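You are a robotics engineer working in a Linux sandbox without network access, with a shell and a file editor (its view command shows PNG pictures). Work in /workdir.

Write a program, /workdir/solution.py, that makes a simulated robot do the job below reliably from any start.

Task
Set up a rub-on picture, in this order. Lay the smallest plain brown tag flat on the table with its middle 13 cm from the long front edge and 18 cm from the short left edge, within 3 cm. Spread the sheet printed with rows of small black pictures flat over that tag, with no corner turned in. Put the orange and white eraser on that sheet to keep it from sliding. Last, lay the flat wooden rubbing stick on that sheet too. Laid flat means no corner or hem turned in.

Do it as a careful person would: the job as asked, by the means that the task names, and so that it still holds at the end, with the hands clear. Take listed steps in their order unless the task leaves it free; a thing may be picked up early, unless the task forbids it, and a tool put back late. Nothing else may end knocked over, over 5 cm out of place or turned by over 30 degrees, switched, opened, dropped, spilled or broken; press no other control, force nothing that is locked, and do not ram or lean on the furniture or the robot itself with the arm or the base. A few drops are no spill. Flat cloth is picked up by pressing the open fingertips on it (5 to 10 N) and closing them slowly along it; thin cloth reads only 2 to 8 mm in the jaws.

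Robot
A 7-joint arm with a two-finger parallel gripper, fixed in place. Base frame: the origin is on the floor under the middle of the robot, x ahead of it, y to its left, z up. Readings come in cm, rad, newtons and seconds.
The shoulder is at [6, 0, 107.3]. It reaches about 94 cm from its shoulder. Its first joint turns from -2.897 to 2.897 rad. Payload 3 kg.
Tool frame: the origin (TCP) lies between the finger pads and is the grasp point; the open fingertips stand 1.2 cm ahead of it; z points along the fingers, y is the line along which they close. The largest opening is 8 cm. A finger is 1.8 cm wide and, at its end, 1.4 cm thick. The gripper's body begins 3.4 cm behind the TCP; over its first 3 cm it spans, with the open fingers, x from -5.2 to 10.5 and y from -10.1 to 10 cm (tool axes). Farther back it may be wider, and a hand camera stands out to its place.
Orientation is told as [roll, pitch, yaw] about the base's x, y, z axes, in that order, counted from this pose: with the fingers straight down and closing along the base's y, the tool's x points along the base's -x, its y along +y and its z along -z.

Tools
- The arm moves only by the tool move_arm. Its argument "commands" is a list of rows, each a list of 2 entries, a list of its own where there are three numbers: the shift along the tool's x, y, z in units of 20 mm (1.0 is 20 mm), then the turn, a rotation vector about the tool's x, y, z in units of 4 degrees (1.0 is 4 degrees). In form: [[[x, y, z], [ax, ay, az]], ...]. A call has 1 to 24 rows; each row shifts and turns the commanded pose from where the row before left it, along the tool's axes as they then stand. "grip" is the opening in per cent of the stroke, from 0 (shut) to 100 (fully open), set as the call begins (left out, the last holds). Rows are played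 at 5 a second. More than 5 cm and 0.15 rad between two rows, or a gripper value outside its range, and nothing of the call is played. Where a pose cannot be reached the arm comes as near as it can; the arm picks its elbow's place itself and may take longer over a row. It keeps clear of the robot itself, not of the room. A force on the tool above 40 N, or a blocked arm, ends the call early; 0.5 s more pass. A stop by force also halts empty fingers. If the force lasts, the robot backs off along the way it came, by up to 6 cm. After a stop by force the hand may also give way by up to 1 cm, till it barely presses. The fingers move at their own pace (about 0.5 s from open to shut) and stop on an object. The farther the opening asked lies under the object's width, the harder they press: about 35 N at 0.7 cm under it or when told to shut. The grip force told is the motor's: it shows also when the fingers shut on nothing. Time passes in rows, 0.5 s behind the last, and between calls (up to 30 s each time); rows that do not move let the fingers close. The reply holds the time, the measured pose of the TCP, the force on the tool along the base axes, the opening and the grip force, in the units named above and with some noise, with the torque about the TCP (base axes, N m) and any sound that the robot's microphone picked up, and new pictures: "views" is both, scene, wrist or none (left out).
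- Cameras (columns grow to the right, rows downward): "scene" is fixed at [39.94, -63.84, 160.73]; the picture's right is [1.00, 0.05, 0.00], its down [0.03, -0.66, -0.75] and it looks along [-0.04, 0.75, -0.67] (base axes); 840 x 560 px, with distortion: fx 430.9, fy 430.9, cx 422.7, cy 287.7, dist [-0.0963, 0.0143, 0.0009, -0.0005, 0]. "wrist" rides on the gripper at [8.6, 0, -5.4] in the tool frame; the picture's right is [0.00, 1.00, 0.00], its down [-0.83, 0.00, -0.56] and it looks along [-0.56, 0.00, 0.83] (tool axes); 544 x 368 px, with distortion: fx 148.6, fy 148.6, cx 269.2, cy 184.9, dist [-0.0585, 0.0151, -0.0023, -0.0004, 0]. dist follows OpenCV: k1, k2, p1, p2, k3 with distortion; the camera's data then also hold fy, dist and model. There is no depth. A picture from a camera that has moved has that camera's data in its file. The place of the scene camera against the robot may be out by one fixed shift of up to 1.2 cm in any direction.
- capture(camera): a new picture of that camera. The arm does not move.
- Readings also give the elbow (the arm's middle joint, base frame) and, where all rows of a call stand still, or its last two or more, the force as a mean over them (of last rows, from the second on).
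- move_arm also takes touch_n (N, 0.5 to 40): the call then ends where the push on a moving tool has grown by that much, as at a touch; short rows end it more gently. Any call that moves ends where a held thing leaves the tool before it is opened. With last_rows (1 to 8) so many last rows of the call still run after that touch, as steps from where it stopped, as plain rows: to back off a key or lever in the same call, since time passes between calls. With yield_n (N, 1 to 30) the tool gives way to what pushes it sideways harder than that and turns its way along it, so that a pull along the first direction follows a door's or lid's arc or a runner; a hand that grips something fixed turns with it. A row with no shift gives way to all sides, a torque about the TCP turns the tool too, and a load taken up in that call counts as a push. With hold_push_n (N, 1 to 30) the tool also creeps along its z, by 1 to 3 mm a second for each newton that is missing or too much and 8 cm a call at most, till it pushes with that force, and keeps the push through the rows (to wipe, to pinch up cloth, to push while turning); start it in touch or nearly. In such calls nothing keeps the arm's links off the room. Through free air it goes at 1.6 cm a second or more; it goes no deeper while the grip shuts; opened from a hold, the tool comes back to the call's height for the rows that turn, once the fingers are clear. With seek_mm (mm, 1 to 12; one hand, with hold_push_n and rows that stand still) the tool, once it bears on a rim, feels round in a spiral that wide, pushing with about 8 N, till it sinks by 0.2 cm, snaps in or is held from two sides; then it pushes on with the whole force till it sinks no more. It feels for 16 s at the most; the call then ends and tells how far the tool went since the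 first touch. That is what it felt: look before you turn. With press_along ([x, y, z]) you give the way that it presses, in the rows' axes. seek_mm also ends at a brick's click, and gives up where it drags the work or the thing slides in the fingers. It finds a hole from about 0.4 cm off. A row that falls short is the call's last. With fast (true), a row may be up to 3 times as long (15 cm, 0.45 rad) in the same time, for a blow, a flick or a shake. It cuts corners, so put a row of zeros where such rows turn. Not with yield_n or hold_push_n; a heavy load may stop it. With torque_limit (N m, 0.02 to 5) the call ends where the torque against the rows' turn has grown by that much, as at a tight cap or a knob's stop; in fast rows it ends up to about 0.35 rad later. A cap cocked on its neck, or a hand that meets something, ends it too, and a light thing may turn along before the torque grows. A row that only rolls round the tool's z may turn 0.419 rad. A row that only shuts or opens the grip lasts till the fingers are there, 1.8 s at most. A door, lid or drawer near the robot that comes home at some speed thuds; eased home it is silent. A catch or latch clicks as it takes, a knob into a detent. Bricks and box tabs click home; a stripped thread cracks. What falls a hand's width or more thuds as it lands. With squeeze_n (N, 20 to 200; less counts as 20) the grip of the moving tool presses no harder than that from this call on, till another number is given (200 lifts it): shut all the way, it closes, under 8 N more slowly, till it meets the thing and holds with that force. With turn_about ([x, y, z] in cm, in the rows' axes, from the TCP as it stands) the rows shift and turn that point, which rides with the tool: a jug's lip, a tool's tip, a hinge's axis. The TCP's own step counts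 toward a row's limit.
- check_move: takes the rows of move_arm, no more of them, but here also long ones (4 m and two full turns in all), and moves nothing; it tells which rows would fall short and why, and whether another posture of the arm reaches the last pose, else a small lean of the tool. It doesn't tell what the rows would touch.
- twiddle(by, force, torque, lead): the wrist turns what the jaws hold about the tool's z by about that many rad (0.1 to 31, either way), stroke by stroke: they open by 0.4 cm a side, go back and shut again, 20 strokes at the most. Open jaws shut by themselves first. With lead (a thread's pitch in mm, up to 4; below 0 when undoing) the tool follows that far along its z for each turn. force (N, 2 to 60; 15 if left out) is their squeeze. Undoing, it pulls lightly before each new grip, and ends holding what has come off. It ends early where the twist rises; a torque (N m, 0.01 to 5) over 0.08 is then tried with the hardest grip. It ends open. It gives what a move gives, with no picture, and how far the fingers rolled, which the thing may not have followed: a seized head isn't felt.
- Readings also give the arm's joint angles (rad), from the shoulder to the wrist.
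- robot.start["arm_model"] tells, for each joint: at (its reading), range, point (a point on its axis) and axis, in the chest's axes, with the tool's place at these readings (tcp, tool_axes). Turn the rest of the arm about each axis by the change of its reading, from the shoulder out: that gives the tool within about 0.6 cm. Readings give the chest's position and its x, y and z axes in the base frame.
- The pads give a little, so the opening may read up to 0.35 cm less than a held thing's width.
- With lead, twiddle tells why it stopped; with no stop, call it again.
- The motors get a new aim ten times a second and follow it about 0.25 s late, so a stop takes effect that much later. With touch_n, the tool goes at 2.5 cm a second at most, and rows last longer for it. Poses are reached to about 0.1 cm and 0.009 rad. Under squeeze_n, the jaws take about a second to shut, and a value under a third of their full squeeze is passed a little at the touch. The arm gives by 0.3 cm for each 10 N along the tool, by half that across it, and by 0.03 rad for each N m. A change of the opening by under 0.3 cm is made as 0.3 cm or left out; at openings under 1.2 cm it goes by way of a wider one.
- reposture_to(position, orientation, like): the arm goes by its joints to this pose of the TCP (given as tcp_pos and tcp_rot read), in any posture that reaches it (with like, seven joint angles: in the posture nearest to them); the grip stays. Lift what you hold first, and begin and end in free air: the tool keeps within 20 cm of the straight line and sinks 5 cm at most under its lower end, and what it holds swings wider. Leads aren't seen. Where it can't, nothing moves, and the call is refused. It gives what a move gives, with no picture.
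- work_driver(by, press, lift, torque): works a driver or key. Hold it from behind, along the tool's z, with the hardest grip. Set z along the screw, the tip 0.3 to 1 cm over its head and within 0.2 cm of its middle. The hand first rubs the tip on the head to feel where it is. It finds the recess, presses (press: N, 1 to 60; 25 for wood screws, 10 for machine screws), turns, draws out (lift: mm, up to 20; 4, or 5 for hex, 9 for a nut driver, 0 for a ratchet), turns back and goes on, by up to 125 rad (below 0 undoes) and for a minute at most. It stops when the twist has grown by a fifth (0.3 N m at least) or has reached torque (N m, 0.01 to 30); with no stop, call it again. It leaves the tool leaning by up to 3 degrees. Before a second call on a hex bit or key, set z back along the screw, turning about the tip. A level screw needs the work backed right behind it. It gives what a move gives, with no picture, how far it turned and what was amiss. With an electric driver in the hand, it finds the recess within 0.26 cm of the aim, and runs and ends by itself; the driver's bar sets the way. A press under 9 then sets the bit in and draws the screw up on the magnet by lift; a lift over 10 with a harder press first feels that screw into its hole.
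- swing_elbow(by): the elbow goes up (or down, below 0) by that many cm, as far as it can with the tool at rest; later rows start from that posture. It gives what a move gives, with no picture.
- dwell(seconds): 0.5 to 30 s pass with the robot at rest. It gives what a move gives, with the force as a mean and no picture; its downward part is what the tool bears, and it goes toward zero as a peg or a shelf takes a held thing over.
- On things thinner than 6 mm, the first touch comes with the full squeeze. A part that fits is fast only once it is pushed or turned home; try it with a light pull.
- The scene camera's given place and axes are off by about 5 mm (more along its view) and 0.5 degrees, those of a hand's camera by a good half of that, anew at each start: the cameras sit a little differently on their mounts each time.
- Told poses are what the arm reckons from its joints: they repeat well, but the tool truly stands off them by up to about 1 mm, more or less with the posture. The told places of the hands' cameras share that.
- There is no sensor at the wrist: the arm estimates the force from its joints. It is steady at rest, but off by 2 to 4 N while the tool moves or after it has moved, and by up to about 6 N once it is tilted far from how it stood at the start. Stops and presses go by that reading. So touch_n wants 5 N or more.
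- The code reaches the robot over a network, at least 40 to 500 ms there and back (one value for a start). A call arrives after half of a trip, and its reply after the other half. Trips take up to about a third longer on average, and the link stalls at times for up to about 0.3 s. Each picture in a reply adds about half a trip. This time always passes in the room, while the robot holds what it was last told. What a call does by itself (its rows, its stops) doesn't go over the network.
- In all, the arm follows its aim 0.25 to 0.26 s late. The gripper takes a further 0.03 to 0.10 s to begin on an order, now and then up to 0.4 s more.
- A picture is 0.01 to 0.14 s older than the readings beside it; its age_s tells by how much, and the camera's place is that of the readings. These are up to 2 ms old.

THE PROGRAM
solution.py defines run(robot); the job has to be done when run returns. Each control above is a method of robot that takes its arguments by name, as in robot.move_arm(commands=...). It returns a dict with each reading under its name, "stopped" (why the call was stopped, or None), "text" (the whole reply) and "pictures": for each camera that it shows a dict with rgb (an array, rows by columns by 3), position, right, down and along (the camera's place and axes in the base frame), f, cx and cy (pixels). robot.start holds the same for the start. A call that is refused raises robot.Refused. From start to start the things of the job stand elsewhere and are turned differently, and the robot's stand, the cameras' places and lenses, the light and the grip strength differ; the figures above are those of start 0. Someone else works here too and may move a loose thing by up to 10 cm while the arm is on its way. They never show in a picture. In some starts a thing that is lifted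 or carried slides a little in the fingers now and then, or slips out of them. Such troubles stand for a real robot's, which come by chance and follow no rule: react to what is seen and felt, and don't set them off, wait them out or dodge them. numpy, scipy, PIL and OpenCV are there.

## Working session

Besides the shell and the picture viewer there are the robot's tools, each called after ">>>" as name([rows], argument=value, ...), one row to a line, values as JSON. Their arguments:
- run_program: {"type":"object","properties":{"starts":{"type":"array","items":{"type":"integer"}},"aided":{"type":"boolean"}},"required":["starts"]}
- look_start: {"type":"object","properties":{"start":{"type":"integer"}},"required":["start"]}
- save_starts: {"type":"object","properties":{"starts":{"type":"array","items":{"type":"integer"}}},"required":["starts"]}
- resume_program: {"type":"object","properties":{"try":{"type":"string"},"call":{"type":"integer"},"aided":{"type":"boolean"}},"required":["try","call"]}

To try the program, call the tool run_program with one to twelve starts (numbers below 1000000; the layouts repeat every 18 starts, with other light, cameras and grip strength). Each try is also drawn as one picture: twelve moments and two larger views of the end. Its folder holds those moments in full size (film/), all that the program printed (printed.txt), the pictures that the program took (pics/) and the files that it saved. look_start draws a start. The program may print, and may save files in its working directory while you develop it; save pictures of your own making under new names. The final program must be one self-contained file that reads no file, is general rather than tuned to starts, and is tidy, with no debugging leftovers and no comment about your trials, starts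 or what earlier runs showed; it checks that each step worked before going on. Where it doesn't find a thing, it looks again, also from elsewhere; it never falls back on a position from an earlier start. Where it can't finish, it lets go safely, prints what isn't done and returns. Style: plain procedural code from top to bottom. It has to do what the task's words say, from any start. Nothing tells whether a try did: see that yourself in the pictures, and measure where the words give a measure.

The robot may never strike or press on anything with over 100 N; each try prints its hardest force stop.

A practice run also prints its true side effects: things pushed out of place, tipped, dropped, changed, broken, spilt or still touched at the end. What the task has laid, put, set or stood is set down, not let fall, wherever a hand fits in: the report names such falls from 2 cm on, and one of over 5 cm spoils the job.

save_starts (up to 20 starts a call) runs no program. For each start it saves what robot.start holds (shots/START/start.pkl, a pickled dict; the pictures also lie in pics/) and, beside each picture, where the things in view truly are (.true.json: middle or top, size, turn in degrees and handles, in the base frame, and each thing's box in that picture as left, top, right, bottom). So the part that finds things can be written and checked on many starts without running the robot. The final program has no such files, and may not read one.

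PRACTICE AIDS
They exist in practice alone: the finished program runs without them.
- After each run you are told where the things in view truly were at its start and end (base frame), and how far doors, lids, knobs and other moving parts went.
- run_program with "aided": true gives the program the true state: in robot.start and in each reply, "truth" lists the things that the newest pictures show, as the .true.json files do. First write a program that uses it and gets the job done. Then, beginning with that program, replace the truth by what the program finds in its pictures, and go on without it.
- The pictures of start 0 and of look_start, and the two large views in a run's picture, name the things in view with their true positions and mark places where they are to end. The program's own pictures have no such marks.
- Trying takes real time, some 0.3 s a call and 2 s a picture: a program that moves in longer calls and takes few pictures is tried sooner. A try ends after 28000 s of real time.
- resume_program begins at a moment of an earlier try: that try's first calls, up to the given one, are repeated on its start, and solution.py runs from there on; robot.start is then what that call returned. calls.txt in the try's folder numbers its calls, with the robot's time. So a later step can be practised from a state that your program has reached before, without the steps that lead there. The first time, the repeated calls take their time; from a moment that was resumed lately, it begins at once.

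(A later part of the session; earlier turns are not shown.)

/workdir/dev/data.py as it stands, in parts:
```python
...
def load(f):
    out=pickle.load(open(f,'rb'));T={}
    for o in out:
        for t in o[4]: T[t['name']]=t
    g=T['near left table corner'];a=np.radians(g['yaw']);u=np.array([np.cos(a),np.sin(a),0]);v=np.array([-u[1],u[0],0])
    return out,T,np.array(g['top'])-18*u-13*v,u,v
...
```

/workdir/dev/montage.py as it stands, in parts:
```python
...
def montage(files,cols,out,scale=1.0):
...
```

View /workdir/dev/m.png

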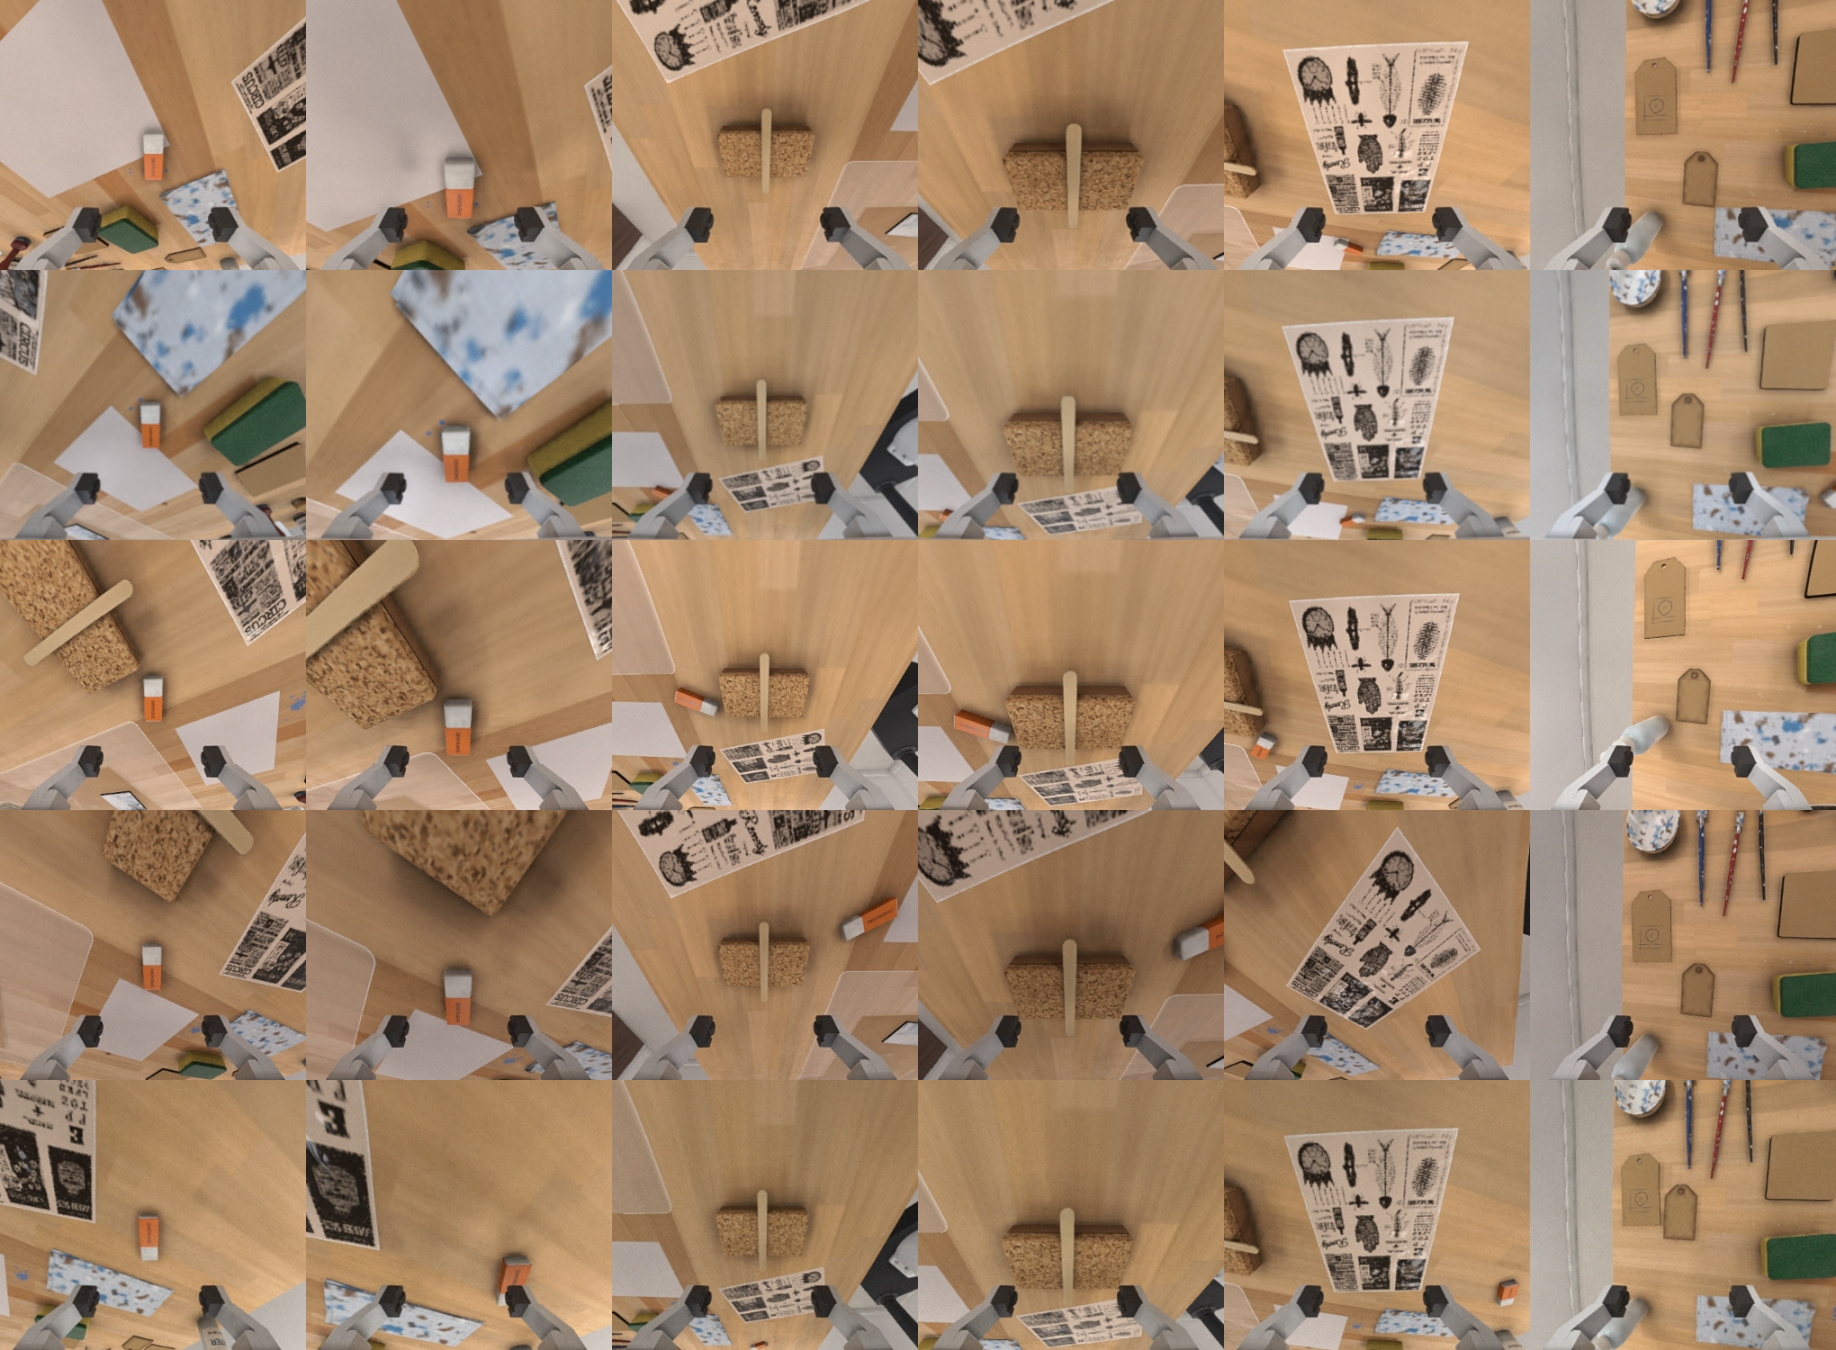

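```bash
cd /workdir; ls; ls dev runs; cat dev/lib0.py; cat dev/cam.py dev/data.py dev/montage.py; nproc; free -g
```

```text
dev
pics
runs
shots
solution.py
start0
dev:
cam.py
data.py
e1.py
e2.py
e3.py
e4.py
e5.py
e6.py
e7.py
e8.py
layouts.py
lib0.py
m.png
m1.png
m2.png
m3.png
montage.py

runs:
002_start3
003_start0
004_start0
005_start0
006_start0
007_start0
008_start16
009_start1
009_start11
009_start13
009_start14
009_start5
009_start7
010_start19
010_start21
010_start22
010_start26
010_start30
010_start32
010_start33
010_start34
import pickle
import numpy as np, cv2
from scipy.spatial.transform import Rotation as Rot
DOWN=np.diag([-1.,1.,-1.])
S={}
def rot_of(rpy): return Rot.from_euler('xyz',rpy).as_matrix()@DOWN
def rpy_of(R): return Rot.from_matrix(R@DOWN).as_euler('xyz')
def hand(yaw,tilt=0.,roll=0.):
    return Rot.from_euler('z',yaw).as_matrix()@DOWN@Rot.from_euler('y',tilt).as_matrix()@Rot.from_euler('x',roll).as_matrix()
def note(r,label=''):
    S['n']=S.get('n',0)+1
    if S['n']>200: raise RuntimeError('call budget')
    S['r']=r;S['p']=np.array(r['tcp_pos'],float);S['R']=rot_of(r['tcp_rot'])
    if r.get('truth'): S['truth']={t['name']:t for t in (r['truth']['things'] if isinstance(r['truth'],dict) else r['truth'])}
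    print(label,'t',r['time'],r['tcp_pos'],r['tcp_rot'],'F',r['force'],'w',r['gripper_width'],r['finger_force'],'q7',r['joint angles'][6],(r['stopped'] or '')[:60])
    return r
def split(p,R):
    """yaw (unwrapped about the arm's bearing) and lean vector"""
    z=R[:,2];ax=np.cross([0,0,-1.],z);n=np.linalg.norm(ax)
    lean=ax/n*np.arctan2(n,-z[2]) if n>1e-9 else np.zeros(3)
    U=Rot.from_rotvec(-lean).as_matrix()@R
    yaw=np.arctan2(-U[1,0],-U[0,0]);mid=np.arctan2(p[1],p[0]-6)+0.785
    return mid+(yaw-mid+np.pi)%(2*np.pi)-np.pi,lean
def join(yaw,lean): return Rot.from_rotvec(lean).as_matrix()@hand(yaw)
def rows_to(p0,R0,p1,R1,step=4.0,turn=0.12):
    y0,l0=split(p0,R0);y1,l1=split(p1,R1)
    n=max(1,int(np.ceil(max(np.linalg.norm(p1-p0)/step,np.hypot(y1-y0,np.linalg.norm(l1-l0))/turn))))
    Rs=[join(y0+(y1-y0)*k/n,l0+(l1-l0)*k/n) for k in range(n+1)]
    return [[(A.T@(p1-p0)/n/2).tolist(),(np.degrees(Rot.from_matrix(A.T@B).as_rotvec())/4).tolist()] for A,B in zip(Rs,Rs[1:])]
def go(robot,p,R=None,step=4.0,label='go',turn=0.12,**kw):
    R=S['R'] if R is None else R
    rows=rows_to(S['p'],S['R'],np.array(p,float),R,step,turn)
    for i in range(0,len(rows),24):
        k=kw if i+24>=len(rows) else {a:b for a,b in kw.items() if a!='views'}
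        r=note(robot.move_arm(commands=rows[i:i+24],**k),label)
        if r['stopped']: break
    if 'touch_n' not in kw and 'hold_push_n' not in kw and np.linalg.norm(S['p']-p)>1: raise RuntimeError('fell short: '+r['text'])
    return r
def still(robot,n=1,label='still',**kw):
    return note(robot.move_arm(commands=[[[0,0,0],[0,0,0]]]*n,**kw),label)
def tframe():
    g=S['truth']['near left table corner'];a=np.radians(g['yaw']);u=np.array([np.cos(a),np.sin(a),0]);v=np.array([-u[1],u[0],0])
    return np.array(g['top'])-18*u-13*v,u,v,a+np.pi/2
Z=np.array([0,0,1.])
def sheet(label=''):
    s=S['truth'].get('rub-on transfer sheet')
    if s is None: print('   no sheet');return
    C,u,v,_=S['frame']
    f=lambda p:[round(float((np.array(p)-C)@a),1) for a in (u,v,Z)]
    print('   SHEET',label,'c',f(s['centre']),[f(c) for c in s['own_corners']],'top',s['top_z'],'open',s['lies_open'])
def thing(name):
    s=S['truth'].get(name)
    if s is None: print('   no',name);return
    C,u,v,_=S['frame']
    f=lambda p:[round(float((np.array(p)-C)@a),1) for a in (u,v,Z)]
    print('   ',name,f(s['centre']),s['yaw'],s['tilt'],s['foot_top_z'])
def sheet_pose():
    sh=S['truth']['rub-on transfer sheet'];oc=np.array(sh['own_corners']);c=oc.mean(0);c[2]=90
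    e=oc[3]-oc[0]+oc[2]-oc[1];return c,np.arctan2(e[1],e[0])
def dirv(a): return np.array([np.cos(a),np.sin(a),0])
def press(robot,p,R,f=6):
    go(robot,p+2.2*Z,R)
    go(robot,p+.8*Z,R,step=.4,touch_n=5,label='touch')
    still(robot,4,hold_push_n=f)
import numpy as np,cv2
def project(pic,P):
    P=np.asarray(P,float)-pic['position']
    z=P@pic['along'];x=P@pic['right']/z;y=P@pic['down']/z
    k1,k2,p1,p2,k3=pic['dist'];r=x*x+y*y;g=1+r*(k1+r*(k2+r*k3))
    return np.stack([pic['cx']+pic['f']*(x*g+2*p1*x*y+p2*(r+2*x*x)),pic['cy']+pic['fy']*(y*g+p1*(r+2*y*y)+2*p2*x*y)],-1)
import pickle,glob,re,numpy as np,sys
sys.path.insert(0,'/workdir/dev')
def load(f):
    out=pickle.load(open(f,'rb'));T={}
    for o in out:
        for t in o[4]: T[t['name']]=t
    g=T['near left table corner'];a=np.radians(g['yaw']);u=np.array([np.cos(a),np.sin(a),0]);v=np.array([-u[1],u[0],0])
    return out,T,np.array(g['top'])-18*u-13*v,u,v
FILES=sorted(glob.glob('/workdir/runs/*/survey.pkl'))
import sys,cv2,numpy as np
def montage(files,cols,out,scale=1.0):
    ims=[cv2.imread(f) if isinstance(f,str) else f for f in files]
    h=max(i.shape[0] for i in ims);w=max(i.shape[1] for i in ims)
    rows=(len(ims)+cols-1)//cols
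    M=np.zeros((rows*h,cols*w,3),np.uint8)
    for k,i in enumerate(ims):
        M[(k//cols)*h:(k//cols)*h+i.shape[0],(k%cols)*w:(k%cols)*w+i.shape[1]]=i
    if scale!=1: M=cv2.resize(M,None,fx=scale,fy=scale,interpolation=cv2.INTER_AREA if scale<1 else cv2.INTER_CUBIC)
    cv2.imwrite(out,M)
if __name__=='__main__':
    montage(sys.argv[4:],int(sys.argv[2]),sys.argv[1],float(sys.argv[3]))
2
               total        used        free      shared  buff/cache   available
Mem:               3           0           3           0           0           3
Swap:              0           0           0
```

```bash
cd /workdir; cat solution.py | sed -n '1,400p' | tail -120; cat dev/layouts.py
```

```text
import pickle
import numpy as np, cv2
from scipy.spatial.transform import Rotation as Rot
DOWN=np.diag([-1.,1.,-1.])
S={}
def rot_of(rpy): return Rot.from_euler('xyz',rpy).as_matrix()@DOWN
def rpy_of(R): return Rot.from_matrix(R@DOWN).as_euler('xyz')
def hand(yaw,tilt=0.,roll=0.):
    return Rot.from_euler('z',yaw).as_matrix()@DOWN@Rot.from_euler('y',tilt).as_matrix()@Rot.from_euler('x',roll).as_matrix()
def note(r,label=''):
    S['n']=S.get('n',0)+1
    if S['n']>200: raise RuntimeError('call budget')
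    S['r']=r;S['p']=np.array(r['tcp_pos'],float);S['R']=rot_of(r['tcp_rot'])
    if r.get('truth'): S['truth']={t['name']:t for t in (r['truth']['things'] if isinstance(r['truth'],dict) else r['truth'])}
    pass
    return r
def split(p,R):
    """yaw (unwrapped about the arm's bearing) and lean vector"""
    z=R[:,2];ax=np.cross([0,0,-1.],z);n=np.linalg.norm(ax)
    lean=ax/n*np.arctan2(n,-z[2]) if n>1e-9 else np.zeros(3)
    U=Rot.from_rotvec(-lean).as_matrix()@R
    yaw=np.arctan2(-U[1,0],-U[0,0]);mid=np.arctan2(p[1],p[0]-6)+0.785
    return mid+(yaw-mid+np.pi)%(2*np.pi)-np.pi,lean
def join(yaw,lean): return Rot.from_rotvec(lean).as_matrix()@hand(yaw)
def rows_to(p0,R0,p1,R1,step=4.0,turn=0.12):
    y0,l0=split(p0,R0);y1,l1=split(p1,R1)
    n=max(1,int(np.ceil(max(np.linalg.norm(p1-p0)/step,np.hypot(y1-y0,np.linalg.norm(l1-l0))/turn))))
    Rs=[join(y0+(y1-y0)*k/n,l0+(l1-l0)*k/n) for k in range(n+1)]
    return [[(A.T@(p1-p0)/n/2).tolist(),(np.degrees(Rot.from_matrix(A.T@B).as_rotvec())/4).tolist()] for A,B in zip(Rs,Rs[1:])]
def go(robot,p,R=None,step=4.0,label='go',turn=0.12,**kw):
    R=S['R'] if R is None else R
    rows=rows_to(S['p'],S['R'],np.array(p,float),R,step,turn)
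    for i in range(0,len(rows),24):
        k=kw if i+24>=len(rows) else {a:b for a,b in kw.items() if a!='views'}
        r=note(robot.move_arm(commands=rows[i:i+24],**k),label)
        if r['stopped']: break
    if 'touch_n' not in kw and 'hold_push_n' not in kw and np.linalg.norm(S['p']-p)>1: raise RuntimeError('fell short: '+r['text'])
    return r
def still(robot,n=1,label='still',**kw):
    return note(robot.move_arm(commands=[[[0,0,0],[0,0,0]]]*n,**kw),label)
def tframe():
    g=S['truth']['near left table corner'];a=np.radians(g['yaw']);u=np.array([np.cos(a),np.sin(a),0]);v=np.array([-u[1],u[0],0])
    return np.array(g['top'])-18*u-13*v,u,v,a+np.pi/2
Z=np.array([0,0,1.])
def sheet(label=''):
    s=S['truth'].get('rub-on transfer sheet')
    if s is None: print('   no sheet');return
    C,u,v,_=S['frame']
    f=lambda p:[round(float((np.array(p)-C)@a),1) for a in (u,v,Z)]
    print('   SHEET',label,'c',f(s['centre']),[f(c) for c in s['own_corners']],'top',s['top_z'],'open',s['lies_open'])
def thing(name):
    s=S['truth'].get(name)
    if s is None: print('   no',name);return
    C,u,v,_=S['frame']
    f=lambda p:[round(float((np.array(p)-C)@a),1) for a in (u,v,Z)]
    print('   ',name,f(s['centre']),s['yaw'],s['tilt'],s['foot_top_z'])
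def sheet_pose():
    sh=S['truth']['rub-on transfer sheet'];oc=np.array(sh['own_corners']);c=oc.mean(0);c[2]=90
    e=oc[3]-oc[0]+oc[2]-oc[1];return c,np.arctan2(e[1],e[0])
def dirv(a): return np.array([np.cos(a),np.sin(a),0])
def press(robot,p,R,f=6):
    go(robot,p+2.2*Z,R)
    go(robot,p+.8*Z,R,step=.4,touch_n=5,label='touch')
    still(robot,4,hold_push_n=f)
def fly(robot,p,R,out):
    az=np.arctan2(p[1],p[0]-6);yaw,_=split(p,R)
    note(robot.reposture_to(position=p.tolist(),orientation=rpy_of(R).tolist(),like=[az,.2,0,1.8,0,1.0,az-yaw]))
    r=still(robot,1,views='wrist')
    out.append((r['pictures']['wrist'],S['p'],S['R'],r['gripper_width'],r['truth'],r['joint angles'],r['time']))
def peer(robot,cam,out):
    az=np.arctan2(cam[1],cam[0]-6)
    R=join(az+np.pi-.1,np.cross(-Z,dirv(az))*np.radians(30))
    p=cam-R@np.array([8.6,0,-5.4])
    r=np.hypot(p[0]-6,p[1]);p=p+dirv(az)*(np.clip(r,42,82)-r)
    fly(robot,p,R,out)
def run(robot):
    note(robot.start,'start');S['frame']=tframe()
    C,u,v,yv=tframe()
    out=[(robot.start['pictures']['wrist'],S['p'],S['R'],8.0,robot.start['truth'],robot.start['joint angles'],0)]
    z=S['p'][2]+10
    for az in np.radians((80,45,10)):
        fly(robot,np.array([6,0,z])+46*dirv(az),hand(az),out)
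    for a,b in((64,20),(58,44),(36,44),(19,54),(0,44),(19,32),(-2,22),(20,14),(44,20)):
        peer(robot,C+a*u+b*v+32*Z,out)
    pickle.dump(out,open('survey.pkl','wb'))
    T={}
    for o in out: T.update({t['name']:t for t in o[4]})
    out=[]
    for name in('eraser','wooden rubbing stick','rub-on transfer sheet','small tag'):
        t=T[name];c=np.array(t['centre']);az=np.arctan2(c[1],c[0]-6);far=np.hypot(c[0]-6,c[1])
        a=np.radians(t.get('yaw',60))+(np.pi/2 if name=='small tag' else 0)
        if np.cos(a-az-.3)<0: a+=np.pi
        R=hand(a)
        if far>72: R=join(a+np.pi,np.cross(-Z,dirv(az))*np.radians(30))
        top=c.copy();top[2]=112;top-=dirv(az)*max(0,far-83)
        fly(robot,top,R,[])
        for h in((16,) if name=='small tag' else (9,3.5)):
            top[2]=c[2]+h
            r=go(robot,top,R,views='wrist')
            out.append((r['pictures']['wrist'],S['p'],S['R'],r['gripper_width'],r['truth'],r['joint angles'],r['time'],name))
        top[2]=112;go(robot,top,R)
    pickle.dump(out,open('close.pkl','wb'))
import pickle,json,numpy as np
def truth(i):
    d={}
    for c in('wrist','scene'):
        for th in json.load(open(f'/workdir/shots/{i}/pics/000_{c}.true.json'))['things']: d[th['name']]=th
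    return d
def frame(d):
    g=d['near left table corner'];a=np.radians(g['yaw']);u=np.array([np.cos(a),np.sin(a)]);v=np.array([-u[1],u[0]])
    return np.array(g['top'][:2])-18*u-13*v,u,v
if __name__=='__main__':
  for i in range(18):
    d=truth(i);C,u,v=frame(d)
    f=lambda p:np.round([(np.array(p[:2])-C)@u,(np.array(p[:2])-C)@v],1)
    r=lambda p:round(float(np.hypot(p[0]-6,p[1])),1)
    t=d['small tag'];e=d['eraser']
    print(i,'shoulder',f([6,0]),'tag',f(t['centre']),r(t['centre']),'eraser',f(e['centre']),(e['yaw']-d['near left table corner']['yaw'])%180,r(e['centre']))
  for i in (3,13):
    d=truth(i);C,u,v=frame(d)
    for k,t in d.items():
        if 'centre' in t: print(k,f(t['centre']),t.get('size'),[f(c) for c in t.get('own_corners',[])])
```

View /workdir/start0/pics/000_scene.png

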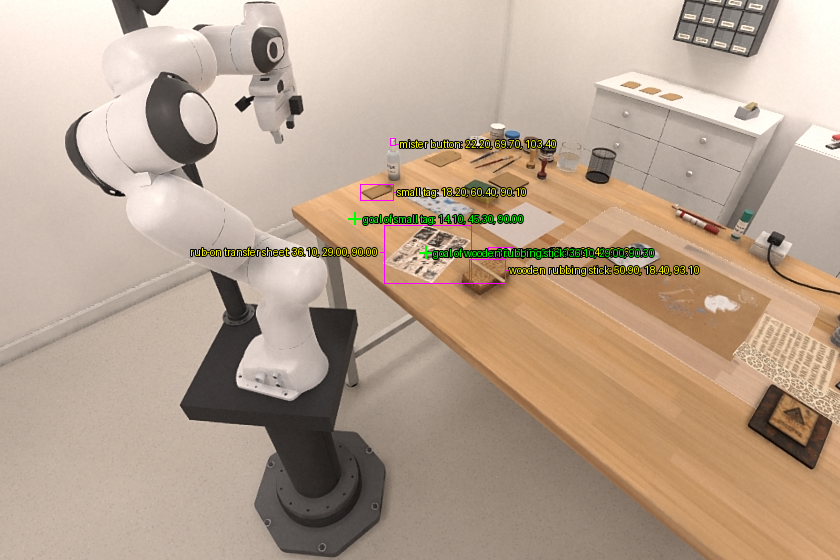

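```bash
cd /workdir; python dev/layouts.py; cat dev/e7.py; cat dev/e8.py | head -80
```

```text
0 shoulder [ 44.3 -24.8] tag [10.2 26.6] 61.6 eraser [58.3 30.8] 62.0 57.3
1 shoulder [ 44.3 -24.8] tag [15.6 45.4] 75.8 eraser [45.3 39.2] 153.0 63.9
2 shoulder [ 49.3 -29.7] tag [ 9.7 26.2] 68.5 eraser [45.6 35.1] 50.0 64.9
3 shoulder [ 49.3 -29.7] tag [16.8 52.5] 88.4 eraser [43.8 42.1] 49.0 72.0
4 shoulder [ 44.2 -34.7] tag [15.2 43.8] 83.7 eraser [31.1 28.5] 176.0 64.6
5 shoulder [ 45. -33.] tag [15.6 49.3] 87.4 eraser [45.2 36.4] 82.0 69.4
6 shoulder [ 44.2 -34.7] tag [13.9 33.6] 74.8 eraser [56.5 36.4] 61.0 72.2
7 shoulder [ 49.3 -29.7] tag [16.1 50. ] 86.3 eraser [31.9 20.8] 109.0 53.4
8 shoulder [ 49.3 -29.7] tag [14.6 29.7] 68.8 eraser [44.2 53.7] 28.0 83.5
9 shoulder [ 44.3 -24.8] tag [14.  48.5] 79.3 eraser [44.8 43.5] 98.0 68.2
10 shoulder [ 49.3 -29.7] tag [16.3 24.9] 63.8 eraser [26.6 24.9] 116.0 59.1
11 shoulder [ 49.3 -34.8] tag [14.5 46.5] 88.4 eraser [61.6 39.6] 166.0 75.4
12 shoulder [ 49.3 -34.8] tag [14.9 39. ] 81.4 eraser [60.6 30.3] 115.0 66.1
13 shoulder [ 44.3 -24.8] tag [ 9.8 27. ] 62.2 eraser [62.1 42.3] 174.0 69.4
14 shoulder [ 54.3 -34.7] tag [13.1 42.5] 87.5 eraser [60.9 30.3] 63.0 65.4
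15 shoulder [ 45. -28.] tag [16.1 48.4] 81.7 eraser [57.5 32.8] 121.0 62.1
16 shoulder [ 49.3 -29.7] tag [14.6 56. ] 92.4 eraser [28.2 23.3] 120.0 57.1
17 shoulder [ 54.3 -34.7] tag [13.5 42.6] 87.4 eraser [55.  32.9] 146.0 67.6
small tag [16.8 52.5] [6.0, 10.0, 0.3] []
rub-on transfer sheet [45.  17.1] None [array([41. ,  4.9]), array([55.2,  9.2]), array([49. , 29.3]), array([34.9, 25. ])]
eraser [43.8 42.1] [6.2, 2.2, 1.2] []
wooden rubbing stick [63.  20.1] [11.4, 1.0, 0.2] []
sanding block [63.  20.1] [11.0, 6.2, 3.0] []
cotton rag [29.  35.9] None [array([19.3, 30.4]), array([39.1, 31.6]), array([39.2, 32.1]), array([19.5, 30.6])]
white backing paper [53.2 47.4] None [array([45.6, 37. ]), array([60.4, 36.8]), array([60.7, 57.8]), array([45.9, 58. ])]
sponge [34.1 49.6] None []
mister button [ 6.5 36.1] None []
small tag [ 9.8 27. ] [6.0, 10.0, 0.3] []
rub-on transfer sheet [45.1 17. ] None [array([41.1,  4.8]), array([55.3,  9.1]), array([49. , 29.2]), array([35. , 24.9])]
eraser [62.1 42.3] [6.2, 2.2, 1.2] []
wooden rubbing stick [63. 20.] [11.4, 1.0, 0.2] []
sanding block [63. 20.] [11.0, 6.2, 3.0] []
white backing paper [53.2 47.4] None [array([45.7, 36.9]), array([60.5, 36.7]), array([60.8, 57.8]), array([45.9, 57.9])]
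cotton rag [29.1 35.8] None [array([19.3, 30.4]), array([39.1, 31.6]), array([39.3, 32. ]), array([19.6, 30.5])]
def peer(robot,cam,out):
    az=np.arctan2(cam[1],cam[0]-6)
    R=join(az+np.pi-.1,np.cross(-Z,dirv(az))*np.radians(30))
    p=cam-R@np.array([8.6,0,-5.4])
    r=np.hypot(p[0]-6,p[1]);p=p+dirv(az)*(np.clip(r,42,82)-r)
    r=go(robot,p,R,views='wrist',step=4.5,turn=.14)
    out.append((r['pictures']['wrist'],S['p'],S['R'],r['gripper_width'],r['truth']))
def run(robot):
    note(robot.start,'start');S['frame']=tframe()
    C,u,v,yv=tframe()
    out=[(robot.start['pictures']['wrist'],S['p'],S['R'],8.0,robot.start['truth'])]
    for az in(80,45,10):
        peer(robot,np.array([6,0,133.])+52*dirv(np.radians(az)),out)
    for a,b in((62,18),(62,44),(40,44),(20,56),(0,46),(19,36),(-2,22),(18,14),(40,18)):
        peer(robot,C+a*u+b*v+32*Z,out)
    pickle.dump(out,open('survey.pkl','wb'))
def fly(robot,p,R,out):
    az=np.arctan2(p[1],p[0]-6);yaw,_=split(p,R)
    note(robot.reposture_to(position=p.tolist(),orientation=rpy_of(R).tolist(),like=[az,.2,0,1.8,0,1.0,az-yaw]))
    r=still(robot,1,views='wrist')
    out.append((r['pictures']['wrist'],S['p'],S['R'],r['gripper_width'],r['truth'],r['joint angles'],r['time']))
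def peer(robot,cam,out):
    az=np.arctan2(cam[1],cam[0]-6)
    R=join(az+np.pi-.1,np.cross(-Z,dirv(az))*np.radians(30))
    p=cam-R@np.array([8.6,0,-5.4])
    r=np.hypot(p[0]-6,p[1]);p=p+dirv(az)*(np.clip(r,42,82)-r)
    fly(robot,p,R,out)
def run(robot):
    note(robot.start,'start');S['frame']=tframe()
    C,u,v,yv=tframe()
    out=[(robot.start['pictures']['wrist'],S['p'],S['R'],8.0,robot.start['truth'],robot.start['joint angles'],0)]
    z=S['p'][2]+10
    for az in np.radians((80,45,10)):
        fly(robot,np.array([6,0,z])+46*dirv(az),hand(az),out)
    for a,b in((64,20),(58,44),(36,44),(19,54),(0,44),(19,32),(-2,22),(20,14),(44,20)):
        peer(robot,C+a*u+b*v+32*Z,out)
    pickle.dump(out,open('survey.pkl','wb'))
    T={}
    for o in out: T.update({t['name']:t for t in o[4]})
    out=[]
    for name in('eraser','wooden rubbing stick','rub-on transfer sheet','small tag'):
        t=T[name];c=np.array(t['centre']);az=np.arctan2(c[1],c[0]-6);far=np.hypot(c[0]-6,c[1])
        a=np.radians(t.get('yaw',60))+(np.pi/2 if name=='small tag' else 0)
        if np.cos(a-az-.3)<0: a+=np.pi
        R=hand(a)
        if far>72: R=join(a+np.pi,np.cross(-Z,dirv(az))*np.radians(30))
        top=c.copy();top[2]=112;top-=dirv(az)*max(0,far-83)
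        fly(robot,top,R,[])
        for h in((16,) if name=='small tag' else (9,3.5)):
            top[2]=c[2]+h
            r=go(robot,top,R,views='wrist')
            out.append((r['pictures']['wrist'],S['p'],S['R'],r['gripper_width'],r['truth'],r['joint angles'],r['time'],name))
        top[2]=112;go(robot,top,R)
    pickle.dump(out,open('close.pkl','wb'))
```

```bash
cd /workdir; cat > dev/v1.py <<'E'
import sys;sys.path.insert(0,'/workdir/dev')
from data import *;from cam import *;from montage import montage
import cv2
out,T,C,u,v=load('/workdir/runs/010_start22/survey.pkl')
montage([o[0]['rgb'][:,:,::-1] for o in out[:12]],3,'/workdir/dev/m.png',0.9)
print(out[0][0].keys())
E
python dev/v1.py
```

```text
dict_keys(['position', 'right', 'down', 'along', 'f', 'cx', 'cy', 'fy', 'dist', 'model', 'age_s', 'rgb'])
```

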